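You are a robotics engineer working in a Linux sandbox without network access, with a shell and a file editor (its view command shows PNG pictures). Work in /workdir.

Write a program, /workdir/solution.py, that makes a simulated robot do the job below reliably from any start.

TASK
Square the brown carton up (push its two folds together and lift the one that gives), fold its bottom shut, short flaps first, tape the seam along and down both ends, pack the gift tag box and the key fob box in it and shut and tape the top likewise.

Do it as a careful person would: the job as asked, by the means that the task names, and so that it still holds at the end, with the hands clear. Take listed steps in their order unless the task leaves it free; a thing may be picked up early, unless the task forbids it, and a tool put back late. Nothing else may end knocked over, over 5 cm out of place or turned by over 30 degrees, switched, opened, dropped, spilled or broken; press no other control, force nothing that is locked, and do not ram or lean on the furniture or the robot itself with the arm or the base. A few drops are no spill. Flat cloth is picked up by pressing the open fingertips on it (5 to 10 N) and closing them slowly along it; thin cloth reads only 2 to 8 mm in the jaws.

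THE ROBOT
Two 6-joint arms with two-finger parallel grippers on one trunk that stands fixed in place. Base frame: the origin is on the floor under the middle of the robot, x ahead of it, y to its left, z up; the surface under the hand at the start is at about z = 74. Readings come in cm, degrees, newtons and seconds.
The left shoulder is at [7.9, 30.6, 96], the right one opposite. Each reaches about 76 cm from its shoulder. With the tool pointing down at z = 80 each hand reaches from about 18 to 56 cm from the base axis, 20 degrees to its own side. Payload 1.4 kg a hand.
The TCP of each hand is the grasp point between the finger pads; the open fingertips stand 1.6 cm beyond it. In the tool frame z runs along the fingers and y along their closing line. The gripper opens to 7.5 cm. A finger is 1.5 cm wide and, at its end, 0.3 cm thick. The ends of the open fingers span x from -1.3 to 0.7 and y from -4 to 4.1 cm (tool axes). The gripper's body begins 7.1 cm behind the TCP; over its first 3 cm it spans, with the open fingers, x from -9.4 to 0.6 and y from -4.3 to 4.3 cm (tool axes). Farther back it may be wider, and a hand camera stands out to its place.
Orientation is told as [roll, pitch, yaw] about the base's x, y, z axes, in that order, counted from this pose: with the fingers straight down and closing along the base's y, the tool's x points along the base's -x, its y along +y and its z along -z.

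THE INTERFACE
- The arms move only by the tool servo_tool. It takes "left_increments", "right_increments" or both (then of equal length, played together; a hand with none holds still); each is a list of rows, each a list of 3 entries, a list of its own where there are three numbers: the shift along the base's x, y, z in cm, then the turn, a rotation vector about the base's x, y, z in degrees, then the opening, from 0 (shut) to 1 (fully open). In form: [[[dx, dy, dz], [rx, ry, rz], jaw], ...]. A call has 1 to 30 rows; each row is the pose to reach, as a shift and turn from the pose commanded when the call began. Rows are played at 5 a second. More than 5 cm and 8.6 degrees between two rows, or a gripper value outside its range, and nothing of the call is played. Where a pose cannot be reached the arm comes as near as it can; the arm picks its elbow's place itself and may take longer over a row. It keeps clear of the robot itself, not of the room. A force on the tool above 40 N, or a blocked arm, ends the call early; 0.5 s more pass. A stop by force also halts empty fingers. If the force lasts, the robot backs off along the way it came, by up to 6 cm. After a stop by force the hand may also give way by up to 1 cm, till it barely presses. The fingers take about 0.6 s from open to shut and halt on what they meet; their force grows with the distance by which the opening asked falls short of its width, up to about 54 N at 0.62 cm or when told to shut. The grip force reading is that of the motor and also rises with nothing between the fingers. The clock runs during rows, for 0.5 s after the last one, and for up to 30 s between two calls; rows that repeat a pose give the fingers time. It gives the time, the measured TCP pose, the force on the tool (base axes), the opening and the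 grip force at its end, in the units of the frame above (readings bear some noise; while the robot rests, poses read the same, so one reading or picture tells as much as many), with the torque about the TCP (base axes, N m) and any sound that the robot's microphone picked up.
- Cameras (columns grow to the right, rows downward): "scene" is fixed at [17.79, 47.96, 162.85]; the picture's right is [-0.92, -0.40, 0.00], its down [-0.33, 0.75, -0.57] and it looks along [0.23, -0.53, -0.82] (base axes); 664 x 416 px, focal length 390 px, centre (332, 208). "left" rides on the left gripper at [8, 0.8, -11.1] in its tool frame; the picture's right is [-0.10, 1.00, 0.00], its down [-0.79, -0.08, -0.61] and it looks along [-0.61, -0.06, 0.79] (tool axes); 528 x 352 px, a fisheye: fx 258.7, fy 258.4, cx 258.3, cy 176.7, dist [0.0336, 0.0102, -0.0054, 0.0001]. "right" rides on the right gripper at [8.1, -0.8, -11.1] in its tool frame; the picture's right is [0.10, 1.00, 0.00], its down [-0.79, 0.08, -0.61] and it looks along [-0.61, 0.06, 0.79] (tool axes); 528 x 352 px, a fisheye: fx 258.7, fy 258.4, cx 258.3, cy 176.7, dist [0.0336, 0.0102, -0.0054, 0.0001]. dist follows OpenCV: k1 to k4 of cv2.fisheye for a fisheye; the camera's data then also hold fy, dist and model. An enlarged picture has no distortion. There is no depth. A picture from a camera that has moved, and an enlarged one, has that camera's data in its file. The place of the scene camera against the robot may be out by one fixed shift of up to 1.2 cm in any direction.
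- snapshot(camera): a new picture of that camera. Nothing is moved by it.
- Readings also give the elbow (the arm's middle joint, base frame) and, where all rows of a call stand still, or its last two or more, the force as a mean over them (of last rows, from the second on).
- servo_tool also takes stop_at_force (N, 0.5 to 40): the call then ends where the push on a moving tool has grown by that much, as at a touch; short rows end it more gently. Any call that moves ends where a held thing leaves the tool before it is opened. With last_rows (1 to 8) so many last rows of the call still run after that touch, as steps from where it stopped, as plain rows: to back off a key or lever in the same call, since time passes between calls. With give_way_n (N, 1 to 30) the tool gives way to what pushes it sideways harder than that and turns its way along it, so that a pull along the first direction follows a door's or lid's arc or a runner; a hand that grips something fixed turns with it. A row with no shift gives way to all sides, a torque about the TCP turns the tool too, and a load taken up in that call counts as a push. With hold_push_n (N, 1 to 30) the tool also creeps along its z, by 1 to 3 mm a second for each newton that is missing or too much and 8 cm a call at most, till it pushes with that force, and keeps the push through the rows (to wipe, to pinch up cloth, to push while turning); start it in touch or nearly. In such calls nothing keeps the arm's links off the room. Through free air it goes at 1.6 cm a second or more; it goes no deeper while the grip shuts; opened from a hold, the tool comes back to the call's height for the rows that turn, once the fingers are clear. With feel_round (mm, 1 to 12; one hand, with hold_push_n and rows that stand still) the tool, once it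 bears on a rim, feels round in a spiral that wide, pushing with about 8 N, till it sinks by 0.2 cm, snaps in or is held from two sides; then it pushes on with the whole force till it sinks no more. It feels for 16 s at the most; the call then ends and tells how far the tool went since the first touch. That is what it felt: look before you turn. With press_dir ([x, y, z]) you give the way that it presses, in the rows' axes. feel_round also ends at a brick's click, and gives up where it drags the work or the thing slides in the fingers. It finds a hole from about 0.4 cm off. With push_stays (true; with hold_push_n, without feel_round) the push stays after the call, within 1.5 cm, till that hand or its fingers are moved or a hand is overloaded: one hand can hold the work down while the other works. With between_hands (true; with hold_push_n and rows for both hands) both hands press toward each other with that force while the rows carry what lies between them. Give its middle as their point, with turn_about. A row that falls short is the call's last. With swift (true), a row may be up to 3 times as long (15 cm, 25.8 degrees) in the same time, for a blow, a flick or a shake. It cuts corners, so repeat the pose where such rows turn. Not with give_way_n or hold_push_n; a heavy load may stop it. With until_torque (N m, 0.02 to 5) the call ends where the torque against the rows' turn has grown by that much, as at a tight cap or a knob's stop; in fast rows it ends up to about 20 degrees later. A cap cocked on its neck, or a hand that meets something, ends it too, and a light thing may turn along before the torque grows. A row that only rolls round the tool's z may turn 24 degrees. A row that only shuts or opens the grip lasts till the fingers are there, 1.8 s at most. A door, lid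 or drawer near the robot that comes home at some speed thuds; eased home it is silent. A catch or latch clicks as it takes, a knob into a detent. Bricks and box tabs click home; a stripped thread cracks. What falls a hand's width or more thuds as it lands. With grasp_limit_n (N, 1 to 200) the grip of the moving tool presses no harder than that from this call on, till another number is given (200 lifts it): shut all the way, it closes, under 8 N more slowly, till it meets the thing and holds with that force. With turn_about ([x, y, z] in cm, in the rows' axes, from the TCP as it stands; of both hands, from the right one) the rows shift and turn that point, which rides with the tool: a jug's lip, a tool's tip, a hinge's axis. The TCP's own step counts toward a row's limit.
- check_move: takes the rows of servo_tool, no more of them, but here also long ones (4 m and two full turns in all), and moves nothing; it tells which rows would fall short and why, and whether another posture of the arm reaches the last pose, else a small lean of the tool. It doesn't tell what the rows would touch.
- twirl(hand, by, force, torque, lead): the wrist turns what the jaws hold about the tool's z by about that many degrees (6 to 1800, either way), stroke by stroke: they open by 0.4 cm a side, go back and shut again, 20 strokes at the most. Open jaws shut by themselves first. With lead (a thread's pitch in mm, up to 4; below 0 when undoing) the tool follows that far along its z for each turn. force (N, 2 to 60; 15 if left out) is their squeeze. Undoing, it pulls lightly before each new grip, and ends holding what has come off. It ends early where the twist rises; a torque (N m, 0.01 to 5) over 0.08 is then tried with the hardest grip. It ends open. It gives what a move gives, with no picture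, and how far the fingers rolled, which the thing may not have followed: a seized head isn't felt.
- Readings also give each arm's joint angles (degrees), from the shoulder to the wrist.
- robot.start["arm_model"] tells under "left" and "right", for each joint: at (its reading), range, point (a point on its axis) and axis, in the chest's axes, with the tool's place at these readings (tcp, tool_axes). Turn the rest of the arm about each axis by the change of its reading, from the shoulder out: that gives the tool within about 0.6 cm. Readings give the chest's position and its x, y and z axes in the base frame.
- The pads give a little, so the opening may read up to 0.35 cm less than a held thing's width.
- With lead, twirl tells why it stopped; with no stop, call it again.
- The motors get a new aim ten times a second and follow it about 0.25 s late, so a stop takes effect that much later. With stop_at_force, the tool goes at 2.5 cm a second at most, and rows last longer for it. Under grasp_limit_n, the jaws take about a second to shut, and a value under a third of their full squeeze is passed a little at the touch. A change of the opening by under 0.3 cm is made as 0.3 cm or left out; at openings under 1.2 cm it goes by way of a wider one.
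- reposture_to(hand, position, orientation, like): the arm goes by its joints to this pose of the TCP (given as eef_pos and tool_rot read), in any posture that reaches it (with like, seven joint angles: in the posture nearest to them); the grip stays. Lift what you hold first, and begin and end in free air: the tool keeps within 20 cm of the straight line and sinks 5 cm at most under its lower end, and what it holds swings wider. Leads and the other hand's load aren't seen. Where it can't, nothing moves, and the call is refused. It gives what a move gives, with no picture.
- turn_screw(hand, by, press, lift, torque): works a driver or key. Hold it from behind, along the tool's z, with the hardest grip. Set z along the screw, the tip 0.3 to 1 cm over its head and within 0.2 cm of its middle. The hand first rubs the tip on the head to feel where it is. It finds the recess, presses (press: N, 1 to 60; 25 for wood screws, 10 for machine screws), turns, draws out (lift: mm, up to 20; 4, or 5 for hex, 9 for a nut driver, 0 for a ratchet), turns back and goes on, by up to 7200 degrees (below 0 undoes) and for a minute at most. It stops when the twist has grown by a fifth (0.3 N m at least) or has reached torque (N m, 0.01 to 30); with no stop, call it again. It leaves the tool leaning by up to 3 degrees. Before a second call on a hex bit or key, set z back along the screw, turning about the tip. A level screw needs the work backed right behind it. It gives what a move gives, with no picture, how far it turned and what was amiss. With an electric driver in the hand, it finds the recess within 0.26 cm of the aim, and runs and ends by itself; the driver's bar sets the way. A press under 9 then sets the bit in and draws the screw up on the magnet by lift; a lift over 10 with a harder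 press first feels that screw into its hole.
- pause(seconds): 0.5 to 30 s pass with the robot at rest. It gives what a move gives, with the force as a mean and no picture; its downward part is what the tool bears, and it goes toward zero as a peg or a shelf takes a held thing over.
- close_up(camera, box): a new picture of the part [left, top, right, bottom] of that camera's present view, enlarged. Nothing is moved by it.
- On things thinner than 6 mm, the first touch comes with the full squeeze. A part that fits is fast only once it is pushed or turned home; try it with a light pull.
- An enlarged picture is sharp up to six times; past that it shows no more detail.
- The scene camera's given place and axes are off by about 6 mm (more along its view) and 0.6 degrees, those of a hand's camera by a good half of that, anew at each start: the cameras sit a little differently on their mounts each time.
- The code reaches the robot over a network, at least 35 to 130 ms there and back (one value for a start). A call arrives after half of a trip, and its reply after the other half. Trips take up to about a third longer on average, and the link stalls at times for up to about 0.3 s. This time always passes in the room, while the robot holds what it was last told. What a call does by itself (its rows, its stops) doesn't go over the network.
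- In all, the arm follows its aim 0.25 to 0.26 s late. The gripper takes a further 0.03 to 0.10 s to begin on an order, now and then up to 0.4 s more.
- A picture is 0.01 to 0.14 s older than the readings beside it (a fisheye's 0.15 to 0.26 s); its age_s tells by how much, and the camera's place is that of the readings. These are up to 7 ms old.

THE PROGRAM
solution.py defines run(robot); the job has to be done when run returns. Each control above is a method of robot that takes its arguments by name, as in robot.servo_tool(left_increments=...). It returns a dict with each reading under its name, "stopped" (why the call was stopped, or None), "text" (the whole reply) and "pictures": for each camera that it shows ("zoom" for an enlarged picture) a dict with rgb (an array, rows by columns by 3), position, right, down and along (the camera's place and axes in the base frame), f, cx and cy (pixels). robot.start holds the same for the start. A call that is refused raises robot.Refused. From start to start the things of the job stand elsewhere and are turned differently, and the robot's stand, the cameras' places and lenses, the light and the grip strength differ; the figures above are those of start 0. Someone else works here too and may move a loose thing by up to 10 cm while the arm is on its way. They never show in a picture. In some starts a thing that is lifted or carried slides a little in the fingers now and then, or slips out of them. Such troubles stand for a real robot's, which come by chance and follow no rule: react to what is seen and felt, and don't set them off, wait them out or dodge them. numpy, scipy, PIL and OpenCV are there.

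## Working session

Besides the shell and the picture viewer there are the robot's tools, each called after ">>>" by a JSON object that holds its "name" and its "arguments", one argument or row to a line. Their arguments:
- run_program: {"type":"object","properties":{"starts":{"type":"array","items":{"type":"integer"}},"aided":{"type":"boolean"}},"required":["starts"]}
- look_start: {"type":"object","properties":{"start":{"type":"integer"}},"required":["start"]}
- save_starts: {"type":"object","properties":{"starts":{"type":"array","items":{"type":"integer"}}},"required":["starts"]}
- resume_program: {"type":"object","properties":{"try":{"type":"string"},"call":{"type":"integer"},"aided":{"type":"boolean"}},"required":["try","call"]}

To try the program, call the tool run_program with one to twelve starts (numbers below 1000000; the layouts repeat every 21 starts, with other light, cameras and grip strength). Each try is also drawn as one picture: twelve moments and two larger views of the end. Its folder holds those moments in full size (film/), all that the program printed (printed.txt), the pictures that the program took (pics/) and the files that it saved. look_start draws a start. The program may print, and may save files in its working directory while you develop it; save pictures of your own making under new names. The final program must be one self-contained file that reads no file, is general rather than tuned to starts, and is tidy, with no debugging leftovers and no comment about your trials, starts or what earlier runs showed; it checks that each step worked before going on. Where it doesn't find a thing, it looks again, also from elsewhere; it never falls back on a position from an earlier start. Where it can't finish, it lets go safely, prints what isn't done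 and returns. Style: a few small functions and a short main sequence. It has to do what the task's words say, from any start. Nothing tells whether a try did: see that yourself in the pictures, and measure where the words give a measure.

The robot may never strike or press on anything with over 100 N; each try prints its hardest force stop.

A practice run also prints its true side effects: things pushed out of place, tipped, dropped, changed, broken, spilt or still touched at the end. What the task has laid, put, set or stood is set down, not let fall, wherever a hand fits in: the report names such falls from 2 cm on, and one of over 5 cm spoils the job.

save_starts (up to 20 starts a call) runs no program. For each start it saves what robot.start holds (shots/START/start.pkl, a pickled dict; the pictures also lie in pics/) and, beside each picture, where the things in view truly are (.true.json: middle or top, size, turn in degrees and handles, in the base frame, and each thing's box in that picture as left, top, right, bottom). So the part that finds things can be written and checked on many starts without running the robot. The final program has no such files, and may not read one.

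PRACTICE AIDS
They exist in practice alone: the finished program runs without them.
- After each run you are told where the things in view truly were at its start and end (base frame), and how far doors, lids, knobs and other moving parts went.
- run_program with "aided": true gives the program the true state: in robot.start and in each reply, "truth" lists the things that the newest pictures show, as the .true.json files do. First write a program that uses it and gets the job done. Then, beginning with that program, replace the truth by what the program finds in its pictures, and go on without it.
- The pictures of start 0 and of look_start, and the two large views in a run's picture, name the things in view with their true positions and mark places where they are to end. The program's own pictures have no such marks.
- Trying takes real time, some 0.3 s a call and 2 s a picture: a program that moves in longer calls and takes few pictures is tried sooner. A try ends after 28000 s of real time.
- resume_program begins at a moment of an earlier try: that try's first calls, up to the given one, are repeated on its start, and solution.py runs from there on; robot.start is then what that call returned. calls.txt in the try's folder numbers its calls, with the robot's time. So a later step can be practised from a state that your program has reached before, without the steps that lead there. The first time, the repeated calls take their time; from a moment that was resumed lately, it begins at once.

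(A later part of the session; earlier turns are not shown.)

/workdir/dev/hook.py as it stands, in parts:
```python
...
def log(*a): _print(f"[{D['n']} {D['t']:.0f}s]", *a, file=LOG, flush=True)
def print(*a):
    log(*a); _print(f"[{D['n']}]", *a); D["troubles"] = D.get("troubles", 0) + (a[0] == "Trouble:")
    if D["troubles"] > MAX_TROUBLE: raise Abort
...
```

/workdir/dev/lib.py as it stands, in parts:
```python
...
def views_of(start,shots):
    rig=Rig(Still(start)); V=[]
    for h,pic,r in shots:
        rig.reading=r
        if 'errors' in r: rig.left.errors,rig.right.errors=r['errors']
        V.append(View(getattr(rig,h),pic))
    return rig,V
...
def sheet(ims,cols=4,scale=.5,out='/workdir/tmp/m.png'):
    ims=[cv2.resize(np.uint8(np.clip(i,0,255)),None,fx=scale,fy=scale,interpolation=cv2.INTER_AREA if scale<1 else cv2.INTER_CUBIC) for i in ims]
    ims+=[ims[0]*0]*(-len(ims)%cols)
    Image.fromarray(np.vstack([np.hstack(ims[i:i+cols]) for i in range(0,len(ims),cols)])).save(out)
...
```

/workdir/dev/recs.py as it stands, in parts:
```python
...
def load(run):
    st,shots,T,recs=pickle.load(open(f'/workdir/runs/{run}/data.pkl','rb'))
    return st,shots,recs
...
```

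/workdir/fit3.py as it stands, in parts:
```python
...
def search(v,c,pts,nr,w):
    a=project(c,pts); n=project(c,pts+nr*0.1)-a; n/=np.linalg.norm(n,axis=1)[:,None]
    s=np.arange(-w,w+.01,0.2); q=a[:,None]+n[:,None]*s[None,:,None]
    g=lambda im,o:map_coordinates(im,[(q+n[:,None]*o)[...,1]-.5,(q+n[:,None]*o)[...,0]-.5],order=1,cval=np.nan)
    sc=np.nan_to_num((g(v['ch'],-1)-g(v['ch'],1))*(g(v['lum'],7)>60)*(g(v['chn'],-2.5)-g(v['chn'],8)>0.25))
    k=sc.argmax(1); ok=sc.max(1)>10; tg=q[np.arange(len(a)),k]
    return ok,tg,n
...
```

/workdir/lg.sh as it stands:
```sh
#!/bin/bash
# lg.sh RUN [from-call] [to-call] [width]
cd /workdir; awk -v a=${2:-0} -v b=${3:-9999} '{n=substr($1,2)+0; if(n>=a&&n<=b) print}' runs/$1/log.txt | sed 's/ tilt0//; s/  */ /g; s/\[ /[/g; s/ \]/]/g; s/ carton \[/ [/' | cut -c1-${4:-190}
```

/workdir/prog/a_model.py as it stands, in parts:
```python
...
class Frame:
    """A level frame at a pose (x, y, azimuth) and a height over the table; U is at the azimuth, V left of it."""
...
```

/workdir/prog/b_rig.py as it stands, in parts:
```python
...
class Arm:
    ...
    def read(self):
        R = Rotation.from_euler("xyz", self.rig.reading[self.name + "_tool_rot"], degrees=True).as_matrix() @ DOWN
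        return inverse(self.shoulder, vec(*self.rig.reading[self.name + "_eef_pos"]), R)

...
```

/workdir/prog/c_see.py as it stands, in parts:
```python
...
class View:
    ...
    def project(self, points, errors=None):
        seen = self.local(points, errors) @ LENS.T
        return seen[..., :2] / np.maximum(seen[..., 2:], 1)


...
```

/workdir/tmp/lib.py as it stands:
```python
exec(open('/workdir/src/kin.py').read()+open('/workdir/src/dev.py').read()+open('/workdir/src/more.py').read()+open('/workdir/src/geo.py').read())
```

```bash
cd /workdir; python3 - <<'P'
import glob,re
for f in sorted(glob.glob('runs/12[78]_*/log.txt')):
    L=[l for l in open(f) if ' roller [' in l or 'seat' in l]
    out=[];cur=None
    for l in L:
        if 'seat' in l: cur=[l.split('seat ')[1][:4]]; out.append(cur); continue
        v=re.search(r'roller \[([^\]]*)\]',l).group(1).split(); cur.append(','.join(v))
    for c in out:
        if len(c)>1: print(f[5:16],' | '.join(c[:6]),' || ',' | '.join(c[7:10]))
P
./lg.sh 128_start52 195 228 220; ./lg.sh 128_start52 360 392 220
```

```text
127_start38 0.96 | -11.5,0.1,-4.7 | -11.5,0.3,-0.7 | -10.3,0.,1.2 | -8.5,-0.,1.2 | 10.1,0.5,0.9  ||  11.9,-0.,-1.4 | 11.9,-0.6,-3.2 | 11.9,-0.6,-4.6
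127_start38 0.95 | -11.6,-0.1,-4.4 | -11.6,-0.1,-0.5 | -10.4,0.1,1.4 | -9.2,-0.,1.4 | 10.2,0.5,1.  ||  12.3,-0.3,-1.3 | 12.3,-0.7,-3.7 | 12.3,-0.8,-4.7
127_start42 0.87 | -12.3,0.,-4.6 | -12.,0.3,-0.  ||  
127_start42 0.97 | -12.2,0.,-4.5 | -11.7,0.1,0.4 | -10.,0.3,0.8 | -8.4,0.2,0.9 | 10.1,0.4,1.  ||  11.4,0.6,-1.5 | 11.5,0.2,-3.8 | 11.6,0.1,-4.6
127_start42 0.95 | -12.,-0.,-4.4 | -12.1,0.1,-0.6 | -9.9,0.6,0.8 | -8.5,0.5,0.9 | 10.,0.6,1.  ||  11.8,0.7,-1.7 | 11.8,0.4,-4.1 | 11.8,0.3,-4.7
127_start43 0.86 | -11.9,0.,-4.5 | -11.8,0.2,-0. | -10.3,0.1,1.2 | -8.6,0.1,1.3 | 10.1,0.3,1.2  ||  11.9,0.4,-1.7 | 12.,0.1,-4. | 12.,0.1,-4.5
127_start43 0.92 | -11.8,-0.1,-4.5 | -11.9,-0.,-0.5 | -10.1,0.2,1.2 | -8.7,0.1,1.2 | 10.2,0.4,1.1  ||  12.,0.6,-1.7 | 12.,0.2,-4.2 | 12.,0.2,-4.7
127_start44 0.95 | -12.,0.2,-4.6 | -12.,0.4,-0.3 | -10.2,0.3,1.1 | -8.3,0.1,1.1 | 10.,0.7,1.  ||  11.5,0.4,-1.1 | 11.5,-0.2,-3.3 | 11.5,-0.2,-4.5
127_start44 0.95 | -12.3,-0.1,-4.3 | -12.2,0.,-0.6 | -10.1,0.2,1. | -8.7,0.4,1.1 | 10.2,0.8,0.9  ||  11.3,0.8,-1.3 | 11.4,0.6,-3.7 | 11.4,0.5,-4.6
127_start45 0.94 | -12.2,0.1,-4.5 | -12.1,0.3,0. | -10.2,0.3,1.1 | -8.6,0.1,1.1 | 10.1,0.3,1.2  ||  11.5,0.5,-1.4 | 11.4,0.,-3.5 | 11.4,0.,-4.6
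127_start45 0.98 | -12.3,-0.1,-4.3 | -12.2,-0.,-0.4 | -10.2,0.1,1.1 | -8.7,0.1,1.2 | 10.,0.4,1.2  ||  11.5,0.6,-1.5 | 11.5,0.3,-4. | 11.6,0.3,-4.6
127_start46 0.92 | -12.5,0.2,-4.6 | -11.9,0.,0.3 | -10.,0.3,0.7 | -8.3,0.3,0.7 | 10.3,0.2,1.  ||  11.,0.8,-1.2 | 11.,0.3,-3.5 | 11.,0.3,-4.5
127_start46 0.96 | -12.4,-0.2,-4.4 | -12.2,-0.,-0.2 | -10.2,0.3,0.9 | -8.6,0.2,0.9 | 10.1,0.4,1.2  ||  11.5,0.6,-1.6 | 11.6,0.,-4. | 11.6,-0.,-4.6
127_start47 0.97 | -12.3,0.2,-4.6 | -12.1,0.3,-0.4 | -10.2,0.3,0.9 | -8.2,0.3,1. | 10.3,0.5,1.  ||  11.6,0.3,-1.3 | 11.6,-0.1,-3.3 | 11.6,-0.2,-4.7
127_start47 0.97 | -12.1,-0.1,-4.5 | -12.1,-0.,-0.5 | -10.1,0.2,1.2 | -8.8,0.,1.2 | 10.1,0.4,1.1  ||  11.8,0.5,-1.6 | 11.9,0.1,-3.9 | 11.9,0.1,-4.6
128_start49 0.97 | -12.,0.1,-4.5 | -11.7,0.1,0.2 | -10.2,0.3,1. | -8.5,0.2,1. | 10.1,0.4,1.1  ||  11.6,0.4,-1.3 | 11.6,-0.,-3.5 | 11.7,-0.,-4.5
128_start49 0.97 | -12.1,-0.1,-4.5 | -12.1,0.1,-0.5 | -10.1,0.5,1. | -8.7,0.2,1. | 10.2,0.6,1.2  ||  11.6,0.5,-1.4 | 11.6,0.2,-3.8 | 11.7,0.1,-4.6
128_start50 0.96 | -11.9,0.1,-4.5 | -11.9,0.3,-0.1 | -10.3,0.1,1.1 | -8.6,0.2,1.2 | 10.2,0.4,1.2  ||  11.8,0.3,-1.4 | 11.9,-0.1,-3.6 | 11.9,-0.1,-4.7
128_start50 0.98 | -11.9,-0.1,-4.4 | -11.9,-0.1,-0.3 | -10.1,0.3,1. | -8.4,0.4,1.1 | 10.2,0.4,1.1  ||  12.1,0.5,-1.7 | 12.2,0.1,-4.1 | 12.2,0.2,-4.6
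128_start51 0.95 | -11.8,0.1,-4.5 | -11.8,0.3,-0.4 | -10.4,0.1,1.3 | -8.8,0.1,1.3 | 9.9,0.3,1.3  ||  11.8,-0.,-1.4 | 11.8,-0.3,-3.4 | 11.8,-0.4,-4.7
128_start51 0.96 | -12.,-0.1,-4.5 | -12.,-0.1,-0.6 | -10.3,0.3,1.1 | -8.9,0.2,1.1 | 9.8,0.5,1.2  ||  11.9,-0.,-1.4 | 12.,-0.3,-3.8 | 12.,-0.3,-4.7
128_start52 0.95 | -12.8,0.3,-4.4 | -6.4,0.2,0.6 | -10.,0.4,0.5 | -8.1,0.5,0.6 | 10.2,0.5,1.  ||  11.2,0.6,-1.2 | 11.3,0.2,-3.3 | 11.3,0.1,-4.6
128_start52 0.96 | -12.5,0.1,-4.4 | -9.,-0.1,0.9 | -10.,0.5,0.7 | -8.3,0.5,0.7 | 10.4,0.6,1.  ||  11.6,0.9,-1.6 | 11.7,0.3,-3.9 | 11.7,0.2,-4.6
128_start53 0.95 | -12.1,0.1,-4.6 | -11.6,0.2,0.3 | -9.9,0.4,0.8 | -8.2,0.4,0.9 | 10.2,0.4,1.1  ||  11.6,0.4,-1.3 | 11.5,0.1,-3.4 | 11.6,0.1,-4.6
128_start53 0.99 | -12.2,0.,-4.4 | -12.2,0.,-0.7 | -10.1,0.5,0.8 | -8.3,0.5,0.9 | 10.1,0.5,1.1  ||  11.6,0.8,-1.5 | 11.7,0.4,-4. | 11.7,0.4,-4.7
128_start54 0.91 | -11.6,0.3,-4.6 | -11.5,0.3,-0.7 | -10.3,0.2,1.3 | -8.7,0.1,1.3 | 10.2,0.5,1.  ||  11.9,-0.1,-1. | 11.9,-0.6,-3.3 | 11.9,-0.5,-4.6
128_start54 0.97 | -11.5,-0.,-4.4 | -11.5,0.,-0.3 | -12.,2.1,-1.5  ||  
128_start54 0.97 | -11.5,0.1,-4.4 | -11.4,0.1,-0.6 | -11.9,2.,-1.6  ||  
128_start54 0.97 | -11.5,0.2,-4.4 | -11.5,-0.,-0.5 | -12.,2.1,-1.6  ||  
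128_start54 0.98 | -11.5,-0.1,-4.3 | -11.4,0.1,-0.5 | -12.,2.1,-1.9  ||  
128_start54 0.98 | -11.5,0.1,-4.4 | -11.5,0.1,-0.4 | -10.4,0.2,1.3 | -9.3,0.1,1.3 | 10.,0.7,1.  ||  12.4,-0.3,-1.4 | 12.4,-0.7,-3.7 | 12.4,-0.8,-4.6
128_start56 0.94 | -12.1,0.1,-4.6 | -12.,0.3,-0.4 | -10.2,0.2,1. | -8.3,0.2,1. | 10.1,0.4,1.  ||  11.8,0.4,-1.4 | 11.8,-0.2,-3.4 | 11.7,-0.2,-4.7
128_start56 0.97 | -11.9,0.,-4.3 | -11.9,0.,-0.5 | -10.,0.4,1. | -8.7,0.3,1.1 | 10.2,0.5,1.  ||  11.9,0.3,-1.6 | 12.,-0.1,-4. | 12.,-0.1,-4.5
128_start58 0.93 | -12.2,0.1,-4.6 | -12.1,0.4,-0.3 | -10.3,0.3,1.2 | -8.7,0.1,1.2 | 10.1,0.3,1.2  ||  11.6,0.5,-1.5 | 11.6,0.2,-3.7 | 11.6,0.2,-4.6
128_start58 0.95 | -12.2,-0.1,-4.5 | -12.1,0.,-0.5 | -10.1,0.2,1.1 | -8.7,0.2,1.1 | 10.3,0.4,1.2  ||  11.6,0.7,-1.6 | 11.7,0.4,-4.2 | 11.7,0.4,-4.6
128_start59 0.94 | -11.7,0.1,-4.5 | -11.6,0.2,-0.7 | -10.1,0.1,1.2 | -8.4,0.,1.2 | 9.9,0.3,1.1  ||  12.1,-0.1,-1.1 | 12.,-0.7,-3.1 | 12.,-0.8,-4.6
128_start59 0.95 | -11.8,-0.1,-4.4 | -11.7,0.1,-0.5 | -10.3,0.1,1.2 | -9.,0.2,1.2 | 9.9,0.5,1.1  ||  12.1,-0.2,-1.3 | 12.1,-0.5,-3.4 | 12.1,-0.6,-4.6
128_start60 0.94 | -12.2,0.2,-4.6 | -12.2,0.3,-0.3 | -10.1,0.4,0.9 | -8.3,0.2,1. | 10.2,0.2,1.2  ||  11.6,0.2,-1.2 | 11.6,-0.2,-3.3 | 11.7,-0.3,-4.7
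128_start60 0.98 | -12.3,-0.1,-4.3 | -12.2,0.1,-0.4 | -10.,0.3,1. | -8.7,0.2,1.1 | 10.1,0.3,1.3  ||  11.7,0.4,-1.5 | 11.8,0.,-3.8 | 11.8,0.1,-4.6
[199 350s] confirm<tumble #16 184/0.55 d0.3 ly65,0,0,0 [38.8 -4. -88.6] err [0.3 -0. 3.8] z81.1 th64 
[200 355s] tumble l miss[-0.1 0.1 0.7] r miss[0.5 -0.3 0.9] [38.8 -4.2 -91.4] z81.9 th89 
[201 361s] tumble l miss[0. 0.1 -0.3] r miss[-0.2 -0.3 -0.3] [41.2 -1.1 -94.4] z87.8 tilt5 th97 
[202 363s] tumble l miss[-0. -0.1 0.] r miss[-0.1 -0. -0.1] [41.1 -1. -94.4] z86.6 th94 
[203 365s] tumble l miss[-0.2 -0.1 -0.3] r miss[-0.2 -0. -0.3] [41.1 -1. -94.4] z86.6 th94 
[209 372s] find<turn_to #17 211/0.70 d1.8 st88,-1,1,-4 [41.1 -2.2 85.8] err [0.1 -1.2 0.2] z86.6 th94 
[210 376s] Trouble: the left arm can't reach [49. 1. 103.]
[218 385s] find<place_carton #18 275/0.90 d1.3 st89,1,-4,-2 [41.8 -1. 85.3] err [0.7 0. -0.3] z86.6 th94 
[224 392s] confirm<take_flap #19 194/0.77 d0.3 st91,0,-2,-5 [41.5 -0.9 87.3] err [0.4 0.1 1.7] z86.6 th94 
[227 397s] drag_by_flap l miss[-0.1 -0.1 -0.4] [41.7 -0.7 -90.2] z86.7 th91 
[360 677s] confirm<tumble #32 196/0.55 d1.1 st86,86,88,96 [45.9 -3.5 179.3] err [0.8 -1.7 0.] z86.6 th87 FB90 BB90 LB96
[361 681s] tumble l miss[0.1 0.2 0.4] r miss[0.2 -0.1 0.5] [45.1 -2.4 -0.7] z86.6 th87 FB90 BB90 LB96
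[362 687s] tumble l miss[0.6 0.4 0.2] r miss[-0.3 -0.1 -0.5] [43.9 -1.9 -1.] z86.7 tilt4 th87 FB90 BB90 LB95
[363 690s] tumble l miss[-0. -0. -0.1] r miss[-0.2 0.2 -0.1] [44. -2. 0.5] z85.4 tilt3 th87 FB90 BB90 LB95
[364 691s] tumble l miss[-0.1 -0. -0.2] r miss[0.1 0.1 -0.1] [44. -2. 0.5] z85.4 tilt3 th87 FB90 BB90 LB95
[370 698s] find<turn_to #33 250/0.76 d0.2 on90,91,89,95 [44.2 -2. 181.6] err [0.2 -0. 1.] z85.4 tilt3 th87 FB90 RB94 BB90 LB95
[376 708s] NOT FOUND confirm<tumble #34 115/0.44 d0.0 on90,91,89,95 [44.2 -2. 181.6] err [0.2 -0. 1.] z85.4 tilt3 th87 FB90 BB90 LB95
[376 708s] Trouble: the brown carton may have been moved
[384 719s] find<turn_to #35 242/0.72 d0.5 on90,88,87,96 [44.1 -2.6 180.7] err [0.1 -0.6 0.1] z85.4 tilt3 th87 FB90 BB90 LB95
[390 728s] confirm<tumble #36 112/0.46 d0.5 on90,88,87,96 [44.4 -2.9 180.5] err [0.4 -0.9 -0.1] z85.4 tilt3 th87 FB90 BB90 LB95
[391 732s] tumble l miss[-0. 0.2 0.] r miss[0.2 -0.1 0.4] [44.3 -2.4 1.] z85.5 tilt3 th87 FB90 BB90 LB95
[392 738s] tumble l miss[0.4 0.3 -0.] r miss[-0.4 -0. -0.3] [44.7 -1.9 177.4] z80.9 tilt4 th87 FB90 BB90 LB95
```

```bash
cd /workdir; grep -n "left the tool\|has slipped" runs/1[0-2]*/log.txt | grep -v Trouble | cut -c1-170; ls -d runs/1[0-2]* | wc -l; for r in runs/1[0-2]*; do if grep -q "taping the top" $r/log.txt 2>/dev/null && grep -q "finding the" $r/log.txt; then echo -n "x"; fi; done | wc -c;  ./lg.sh 127_start42 440 500 200 | head -40; grep -h "heard" runs/128_start{49,52,59}/log.txt | cut -c1-140 | head -60
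```

```text
runs/103_start27/log.txt:57:[255 458s] STOP travel<run_tape stopped in row 7 (right hand): the held thing left the tool; the commanded pose is now the measured one
runs/111_start21/log.txt:162:[533 1042s] STOP run_tape<tape_shut stopped in row 13 (left hand): the held thing left the tool; the commanded pose is now the measured one
runs/111_start21/log.txt:166:[535 1048s] STOP travel<let_go stopped in row 17 (right hand): the held thing left the tool; the commanded pose is now the measured one
runs/111_start22/log.txt:112:[381 761s] STOP put_down<tape_shut stopped in row 1 (right hand): the held thing left the tool; the commanded pose is now the measured one
runs/111_start25/log.txt:58:[259 466s] STOP shut_flaps<tape_shut stopped in row 22 (left hand): the held thing left the tool; the commanded pose is now the measured one
runs/125_start33/log.txt:19:[145 241s] STOP carry<relocate stopped in row 13 (right hand): the held thing left the tool; the commanded pose is now the measured one
runs/127_start33/log.txt:60:[287 522s] STOP travel<fetch_gun stopped in row 28 (right hand): the held thing left the tool; the commanded pose is now the measured one
runs/127_start42/log.txt:129:[483 875s] STOP lower_in<pack stopped in row 7 (left hand): the held thing left the tool; the commanded pose is now the measured one
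59
34
[446 805s] find<place_carton #45 252/0.79 d0.8 st93,-2,-3,-1 [42.7 -1.7 90.4] err [0.4 -0.1 -0.1] z79.2 th87 FB90 BB90 LB92
[449 810s] confirm<take #46 83/1.00 d0.2 tag [45.5 20.1 -0.3] err [-0.1 0.2 -0.3] z77.7
[452 820s] lower_in l miss[0.2 0.1 0.3] [42.3 -1.6 90.6] z79.2 th87 FB90 RB92 BB90 LB92
[453 826s] lower_in l miss[0.1 0.1 0.4] [42.3 -1.6 90.6] z79.2 th87 FB90 RB92 BB90 LB90
[455 832s] lower_in l miss[-0.1 0. -0.3] [42.3 -1.6 90.6] z79.2 th87 FB90 RB92 BB90 LB90
[461 836s] find<pack #47 309/0.88 d0.1 st91,-0,1,-0 [42.7 -1.7 90.] err [0.4 -0.1 -0.5] z79.2 th87 FB90 BB90 LB90
[464 840s] find<stage #48 37/0.82 d0.5 fob [60.8 21.4 -10.1] err [-0.2 0.3 0.9] z77.0
[469 848s] confirm<take #49 75/1.00 d0.4 fob [60.8 21.8 -11.2] err [-0.2 0.7 -0.2] z77.0
[477 864s] relocate<stage #50 78/1.00 d0.2 fob [43.2 21. 0.2] err [-0.4 0.4 -0.8] z77.0
[480 867s] confirm<take #51 74/1.00 d0.1 fob [43.3 20.9 0.4] err [-0.3 0.3 -0.6] z77.0
[483 875s] STOP lower_in<pack stopped in row 7 (left hand): the held thing left the tool; the commanded pose is now the measured one
[483 875s] Trouble: stopped in row 7 (left hand): the held thing left the tool; the commanded pose is now the measured one
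[493 885s] find<pack #52 301/0.87 d0.2 st92,-1,1,-0 [42.6 -1.8 90.2] err [0.3 -0.2 -0.4] z79.2 th87 FB90 RB92 BB90 LB90
[496 888s] find<stage #53 47/0.72 d3.9 fob [38.8 19.4 11.5] err [0.1 0.2 -0.5] z77.0
[286 501s] run_tape<tape_shut heard: rip
[287 504s] run_tape<tape_shut heard: rip, rip
[289 512s] run_tape<tape_shut heard: rip
[292 526s] run_tape<tape_shut heard: rip, rip, rip
[293 532s] run_tape<tape_shut heard: rip, rip, rip, rip
[294 535s] run_tape<tape_shut heard: rip
[298 550s] run_tape<tape_shut heard: rip
[299 552s] run_tape<tape_shut heard: rip
[300 553s] run_tape<tape_shut heard: rip
[304 565s] run_tape<tape_shut heard: snap
[516 949s] run_tape<tape_shut heard: rip
[517 952s] run_tape<tape_shut heard: rip
[518 958s] run_tape<tape_shut heard: rip
[520 961s] run_tape<tape_shut heard: rip
[523 976s] run_tape<tape_shut heard: rip, rip, rip, rip
[524 982s] run_tape<tape_shut heard: rip, rip, rip, rip
[525 984s] run_tape<tape_shut heard: rip, rip
[529 1000s] run_tape<tape_shut heard: rip
[530 1002s] run_tape<tape_shut heard: rip
[535 1015s] run_tape<tape_shut heard: snap
[310 555s] run_tape<tape_shut heard: rip
[311 558s] run_tape<tape_shut heard: rip, rip
[312 564s] run_tape<tape_shut heard: rip
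[313 566s] run_tape<tape_shut heard: rip
[316 580s] run_tape<tape_shut heard: rip, rip, rip, rip
[317 587s] run_tape<tape_shut heard: rip, rip, rip, rip
[318 589s] run_tape<tape_shut heard: rip, rip
[322 605s] run_tape<tape_shut heard: rip
[323 607s] run_tape<tape_shut heard: rip
[324 608s] run_tape<tape_shut heard: rip
[328 621s] run_tape<tape_shut heard: snap
[586 1101s] run_tape<tape_shut heard: rip, rip
[587 1103s] run_tape<tape_shut heard: rip
[588 1110s] run_tape<tape_shut heard: rip, snap, rip
[590 1113s] run_tape<tape_shut heard: rip
[593 1128s] run_tape<tape_shut heard: rip, rip, rip, rip
[594 1134s] run_tape<tape_shut heard: rip, rip, rip
[595 1137s] run_tape<tape_shut heard: rip
[599 1152s] run_tape<tape_shut heard: rip
[600 1154s] run_tape<tape_shut heard: rip, rip
[605 1168s] run_tape<tape_shut heard: snap
[303 522s] run_tape<tape_shut heard: rip
[304 525s] run_tape<tape_shut heard: rip, rip
[305 531s] run_tape<tape_shut heard: rip
[309 546s] run_tape<tape_shut heard: rip, rip, rip, rip
[310 553s] run_tape<tape_shut heard: rip, rip, rip, rip
[311 555s] run_tape<tape_shut heard: rip
[315 570s] run_tape<tape_shut heard: rip
[316 572s] run_tape<tape_shut heard: rip
[317 573s] run_tape<tape_shut heard: rip
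[321 585s] run_tape<tape_shut heard: snap
[536 970s] run_tape<tape_shut heard: rip
[537 972s] run_tape<tape_shut heard: rip
[538 979s] run_tape<tape_shut heard: rip
[543 995s] run_tape<tape_shut heard: rip, rip, rip, rip
[544 1002s] run_tape<tape_shut heard: rip, rip, rip, rip, rip
[545 1004s] run_tape<tape_shut heard: rip, rip
[549 1019s] run_tape<tape_shut heard: rip
[550 1021s] run_tape<tape_shut heard: rip
[551 1022s] run_tape<tape_shut heard: rip
```

```bash
cd /workdir; cat dev/shots.py; cat dev/ed.py; cat dev/recs.py | head -40; cat tmp/v1.py; python3 dev/shots.py 127_start33:288-312 3 1.0
```

```text
"""shots.py RUN:call,call ... -> tmp/m.png of the raw pictures at those calls (turned upright)"""
exec(open('/workdir/dev/recs.py').read())
ims=[]; A=[a for a in sys.argv[1:] if ':' in a]; O=[a for a in sys.argv[1:] if ':' not in a]
for a in A:
    run,c=a.split(':'); shots=load(run)[1]; lo,hi=(map(int,c.split('-'))) if '-' in c else (0,0)
    for h,p,r in shots:
        if (lo<=r['n']<=hi) if hi else str(r['n']) in c.split(','):
            im=np.ascontiguousarray(np.uint8(p['rgb'])[::-1,::-1]); cv2.putText(im,f"{run[-2:]} {r['n']} {h}",(40,24),0,.7,(255,255,0),2); ims.append(im)
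sheet(ims,int(O[0]) if O else 3,float(O[1]) if len(O)>1 else 1.2)
def sub(f,a,b):
    f={'a':'a_model','b':'b_rig','c':'c_see','d':'d_handle','e':'e_carton','f':'f_main'}.get(f,f); f=f if '/' in f else f'/workdir/prog/{f}.py'
    s=open(f).read(); assert s.count(a)==1,(f,a,s.count(a)); open(f,'w').write(s.replace(a,b))
def span(f,a,b,new):
    """replace from a up to (not including) b"""
    f={'a':'a_model','b':'b_rig','c':'c_see','d':'d_handle','e':'e_carton','f':'f_main'}.get(f,f); f=f if '/' in f else f'/workdir/prog/{f}.py'
    s=open(f).read(); assert s.count(a)==1,(f,a,s.count(a)); i=s.index(a); j=s.index(b,i+1) if b else len(s); open(f,'w').write(s[:i]+new+s[j:])
exec(open('/workdir/dev/lib.py').read())
_h=open('/workdir/dev/hook.py').read()
exec(_h[:_h.index('def where')])
def load(run):
    st,shots,T,recs=pickle.load(open(f'/workdir/runs/{run}/data.pkl','rb'))
    return st,shots,recs
class Rec:
    def __init__(s,data,i):
        st,shots,recs=data
        s.n,name,s.before,forms,idx,s.a,s.k,s.where=recs[i][:8]
        s.rig,s.views=views_of(st,[shots[j] for j in idx])
        s.thing=next(t for t in s.rig.things if t.name==name); s.thing.pose=s.before.copy()
        s.forms=[Form(*f) for f in forms]
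        if s.forms: s.thing.form=s.forms[0]
        D['seen']={}
        for j in idx: D['seen'].update(shots[j][2]['seen'])
        s.true,s.info=true_pose(s.thing)
        s.tc=true_carton() if name=='brown carton' else None
        if s.true is not None: s.true[2]=wrap(s.true[2],s.before[2],180 if name!='tape gun' else 360)
exec(open('/workdir/dev/recs.py').read())
ims=[]
for a in sys.argv[1:]:
    run,ii=a.split(':'); data=load(run)
    for i in map(int,ii.split(',')):
        r=Rec(data,i); ok=recognise(r.thing,r.views,r.forms,*r.a,**r.k); print(run,i,ok,r.thing.pose,r.true)
        for v in r.views:
            e=v.evidence[r.thing.colour]
            ims+=[cv2.resize(draw(v,[r.thing]),None,fx=.5,fy=.5,interpolation=cv2.INTER_AREA)[::-1,::-1],np.dstack([np.clip(-e,0,1)*120,np.clip(e,0,1)*255,e*0])[::-1,::-1]]
sheet(ims,2,.9)
```

View /workdir/tmp/m.png

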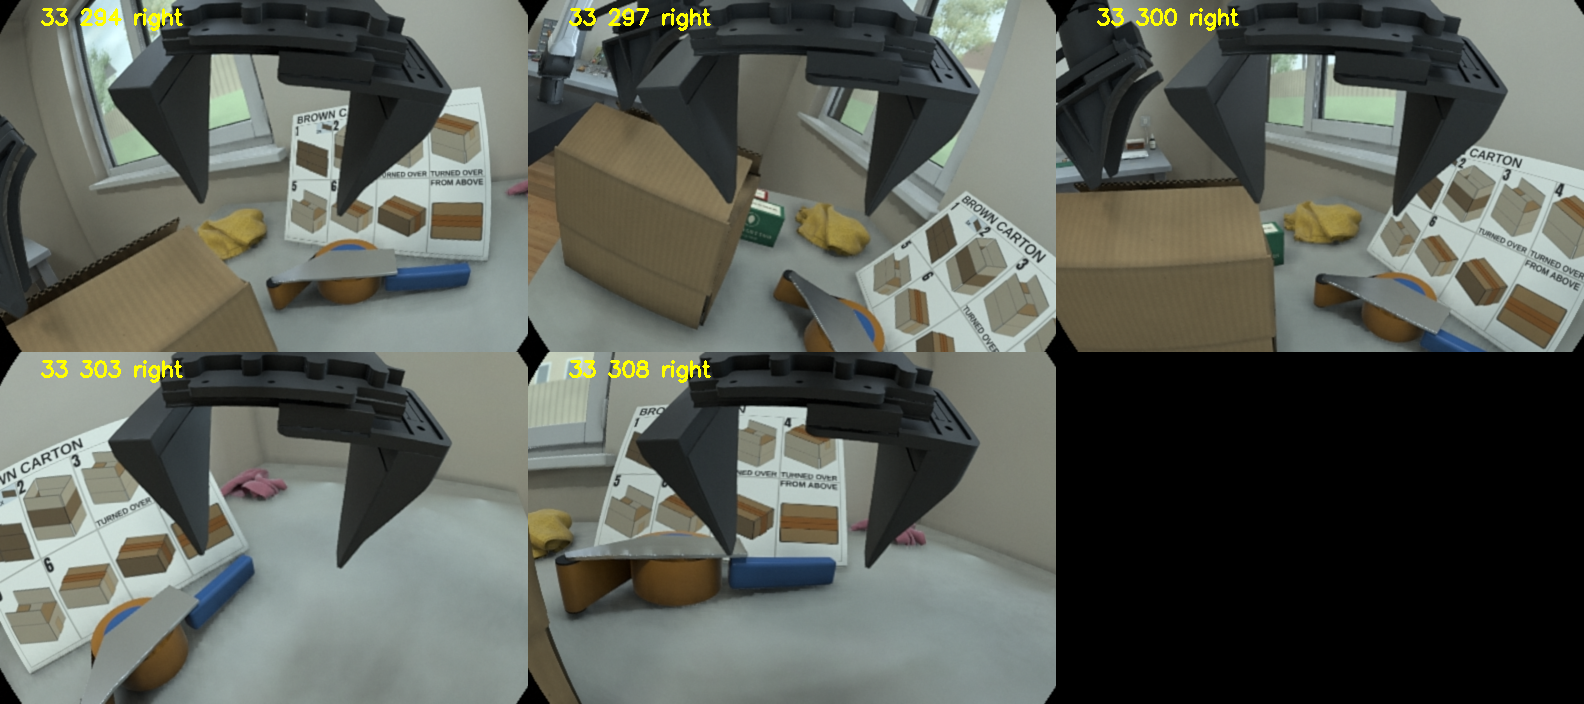

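View /workdir/runs/128_start52/film.png

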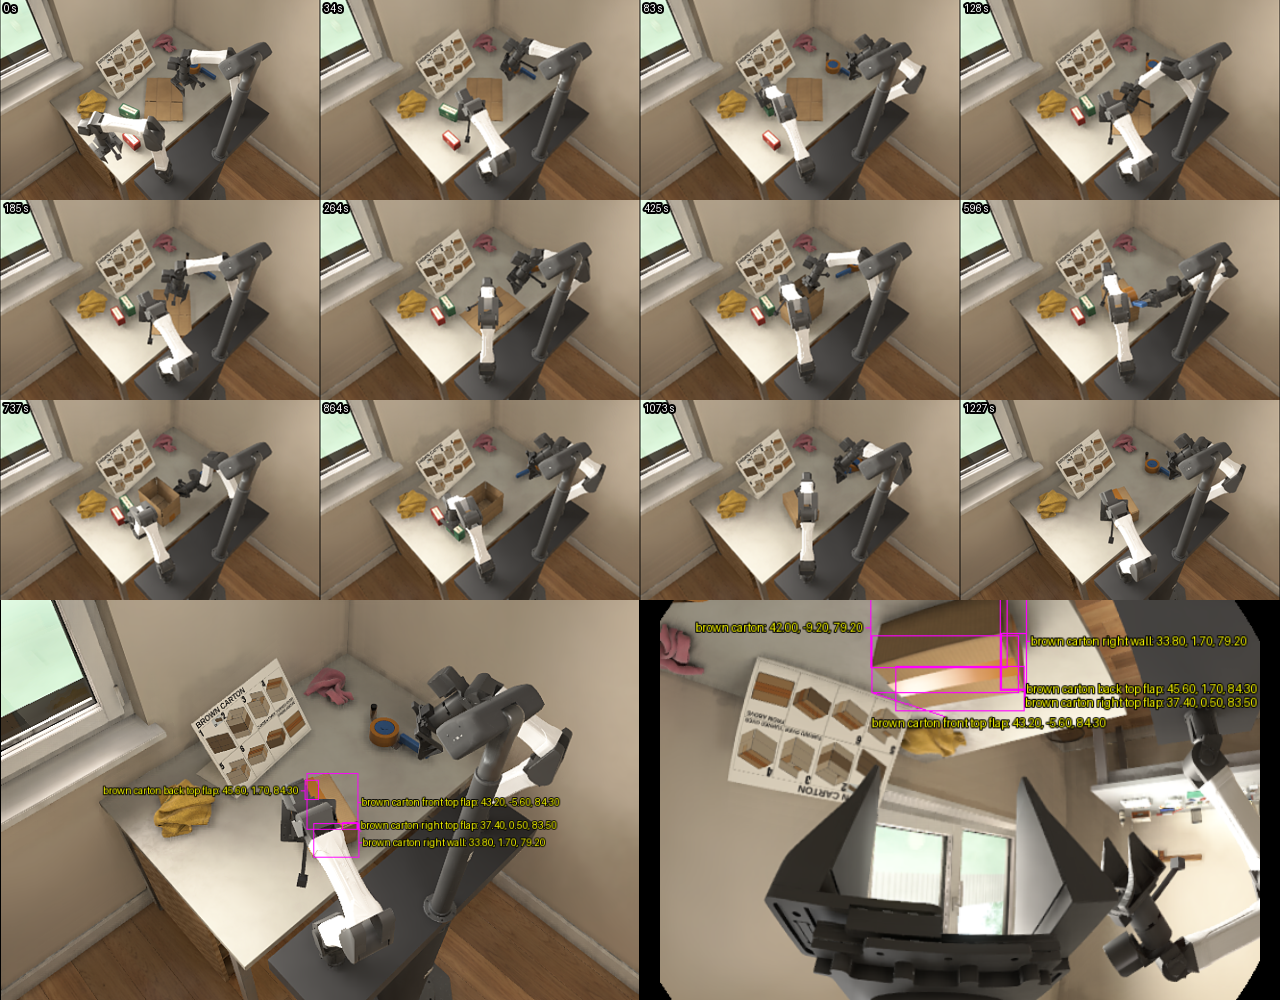

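```bash
cd /workdir; for f in runs/12[3-8]*/log.txt; do n=$(grep -c "snap" $f); e=$(grep -c "slope 75" $f); [ "$n" != "$e" ] && echo $f snaps $n runs $e; done; ./lg.sh 128_start51 552 566 170; ./lg.sh 128_start52 585 592 170;  grep -n "snap" runs/128_start54/log.txt runs/127_start42/log.txt
```

```text
runs/125_start38/log.txt snaps 5 runs 2
runs/126_start38/log.txt snaps 1 runs 0
runs/128_start51/log.txt snaps 3 runs 2
runs/128_start52/log.txt snaps 3 runs 2
runs/128_start54/log.txt snaps 6 runs 2
[552 1009s] run_tape<tape_shut heard: rip, rip, rip, rip
[553 1016s] run_tape<tape_shut heard: rip, rip, rip
[554 1018s] run_tape<tape_shut heard: rip
[554 1018s] roller [9.8 0.5 1.2] push [1.6 1.4 -4.4] axis [0.5 0.7] slope 44 slack 32 [45. -2.5 159.5] z79.2 th
[556 1024s] run_tape l miss[-0.4 0.3 -0.4] [45. -2.5 159.5] z79.2 th89 FB90 FT90 RB91 RT95 BB90 BT90 LB90 LT90
[557 1030s] roller [13. -0.2 -1.6] push [-1.5 -1.4 -1.8] axis [0.4 -0.7] slope 44 slack 30 [45. -2.5 159.5] z79.2 th
[558 1033s] run_tape<tape_shut heard: rip
[558 1033s] roller [11.9 -0. -1.4] push [-6.6 -0. -0.6] axis [0.6 -0.3] slope 43 slack 29 [45. -2.5 159.5] z79.2 th
[559 1035s] run_tape<tape_shut heard: rip
[559 1035s] roller [12. -0.3 -3.8] push [-7.4 -0.5 -1.5] axis [0.6 -1.2] slope 43 slack 26 [45. -2.5 159.5] z79.2 th
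[560 1036s] roller [12. -0.3 -4.7] push [-6.7 0. -0.7] axis [0.6 -0.8] slope 43 slack 25 [45. -2.5 159.5] z79.2 th
[561 1038s] run_tape<tape_shut heard: snap, rip
[561 1038s] roller [15. -0.1 -4.9] push [0.6 1. 0.6] axis [-0.3 -0.3] slope 44 slack 26 [45. -2.5 159.5] z79.2 th
[562 1042s] run_tape l miss[-0.2 0.1 -0.4] [45. -2.5 159.5] z79.2 th89 FB90 FT90 RB91 RT95 BB90 BT90 LB90 LT90
[564 1049s] run_tape<tape_shut heard: snap
[564 1049s] roller [20.5 -0.2 3.9] push [0.2 1. 1.1] axis [-0. -0.2] slope 75 slack 33 [45. -2.5 159.5] z79.2 th
[585 1096s] seat 0.96 (array([8.9, 0.7, 1.2]), array([-0.5, -0.7, 1.]))
[586 1101s] run_tape<tape_shut heard: rip, rip
[586 1101s] roller [-12.5 0.1 -4.4] push [6. 0. -0.3] axis [0.1 -0.2] slope 87 slack 26 [44.4 -1.9 161.2] z79.2 th
[587 1103s] run_tape<tape_shut heard: rip
[587 1103s] roller [-9. -0.1 0.9] push [4. -1.1 -3.2] axis [-0.7 -0.4] slope 92 slack 26 [44.4 -1.9 161.2] z79.2 th
[588 1110s] run_tape<tape_shut heard: rip, snap, rip
[589 1111s] roller [-10. 0.5 0.7] push [0.1 0.1 -5.3] axis [0.4 1.] slope 88 slack 27 [44.4 -1.9 161.2] z79.2 th
[590 1113s] run_tape<tape_shut heard: rip
[590 1113s] roller [-8.3 0.5 0.7] push [0.6 0.7 -4.7] axis [0.7 0.6] slope 86 slack 38 [44.4 -1.9 161.2] z79.2 th
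[591 1118s] run_tape l miss[0. 0.1 -0.2] [44.4 -1.9 161.2] z79.2 th89 FB90 FT90 RT96 BB90 BT90 LB90 LT90
runs/128_start54/log.txt:91:[341 634s] run_tape<tape_shut heard: snap
runs/128_start54/log.txt:163:[557 1030s] travel<lay_back heard: snap
runs/128_start54/log.txt:178:[596 1106s] travel<lay_back heard: snap
runs/128_start54/log.txt:192:[635 1180s] travel<lay_back heard: snap
runs/128_start54/log.txt:206:[674 1254s] travel<lay_back heard: snap
runs/128_start54/log.txt:236:[728 1379s] run_tape<tape_shut heard: snap
runs/127_start42/log.txt:94:[355 653s] run_tape<tape_shut heard: snap
runs/127_start42/log.txt:189:[618 1143s] run_tape<tape_shut heard: snap
```

```bash
cd /workdir; cat dev/lib.py | head -60; cat > tmp/flip.py <<'P'
exec(open('/workdir/dev/recs.py').read())
st,shots,recs=load('127_start33'); ims=[]
S=[s for s in shots if s[2]['n'] in (294,297,300,303)]
rig,views=views_of(st,S)
T={}
for s in shots:
    if s[2]['n']>288: T.update(s[2]['seen'])
g=T['blue tape gun']; print(g)
F=Frame((*g['handles'][0][:2],g['yaw']))
us,vs=np.meshgrid(np.arange(-8,27,.05),np.arange(10,-10,-.05))
for v in views:
    P=F.origin+np.dstack([us,vs,us*0+5.4])@F.axes.T; px=v.project(P).astype(np.float32)
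    im=cv2.remap(v.rgb,px[...,0],px[...,1],cv2.INTER_LINEAR)
    for u in range(-5,26,5): im[:,int((u+8)/.05)]=(255,255,0)
    for w in range(-8,9,4): im[int((10-w)/.05)]=(255,255,0)
    ims.append(im)
sheet(ims,2,1)
P
python3 tmp/flip.py
```

```text
import sys,runpy,os,time,pickle,glob,json; sys.path.insert(0,'/workdir/dev'); from mock import *
os.chdir('/workdir/tmp')
for _f in sorted(glob.glob('/workdir/prog/*.py')): exec(compile(open(_f).read(),_f,'exec'))
from PIL import Image
np.set_printoptions(precision=2,suppress=True,linewidth=170)
class Still:
    def __init__(s,start): s.start=start
def views_of(start,shots):
    rig=Rig(Still(start)); V=[]
    for h,pic,r in shots:
        rig.reading=r
        if 'errors' in r: rig.left.errors,rig.right.errors=r['errors']
        V.append(View(getattr(rig,h),pic))
    return rig,V
def run_views(run):
    st,shots,T=pickle.load(open(f'/workdir/runs/{run}/data.pkl','rb'))[:3]
    return (*views_of(st,shots),T)
def sheet(ims,cols=4,scale=.5,out='/workdir/tmp/m.png'):
    ims=[cv2.resize(np.uint8(np.clip(i,0,255)),None,fx=scale,fy=scale,interpolation=cv2.INTER_AREA if scale<1 else cv2.INTER_CUBIC) for i in ims]
    ims+=[ims[0]*0]*(-len(ims)%cols)
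    Image.fromarray(np.vstack([np.hstack(ims[i:i+cols]) for i in range(0,len(ims),cols)])).save(out)
def draw(v,things,w=4):
    im=np.ascontiguousarray(cv2.resize(np.uint8(np.clip(v.rgb,0,255)),None,fx=2,fy=2,interpolation=cv2.INTER_CUBIC))
    for t in things:
        S=shown(t)
        for p in outline(v,S)[1]: cv2.circle(im,tuple(np.int32((p*2+.5)*8)),14,(255,0,255),-1,shift=3)
        for p in match(v,t.colour,S,w).pixels: cv2.circle(im,tuple(np.int32((p*2+.5)*8)),12,(0,255,255),-1,shift=3)
    return im
def flat(pose): return Thing('carton','brown',FLAT,pose)
def true_flat(T):
    c=T['brown carton']; return vec(*(vec(*c['centre'])+rot(Z,c['yaw'])@X*7.5)[:2],c['yaw'])
def true_box(T,n): return vec(*T[n]['centre'][:2],T[n]['yaw']+90)
def true_gun(T): g=T['blue tape gun']; return vec(*g['handles'][0][:2],g['yaw'])
{'name': 'blue tape gun', 'centre': [71.7, -18.8, 76.7], 'size': [30.7, 12.5, 5.8], 'yaw': 96.0, 'tilt': 176, 'foot_top_z': [72.7, 80.8], 'handles': [[70.9, -28.3, 76.1]]}
```

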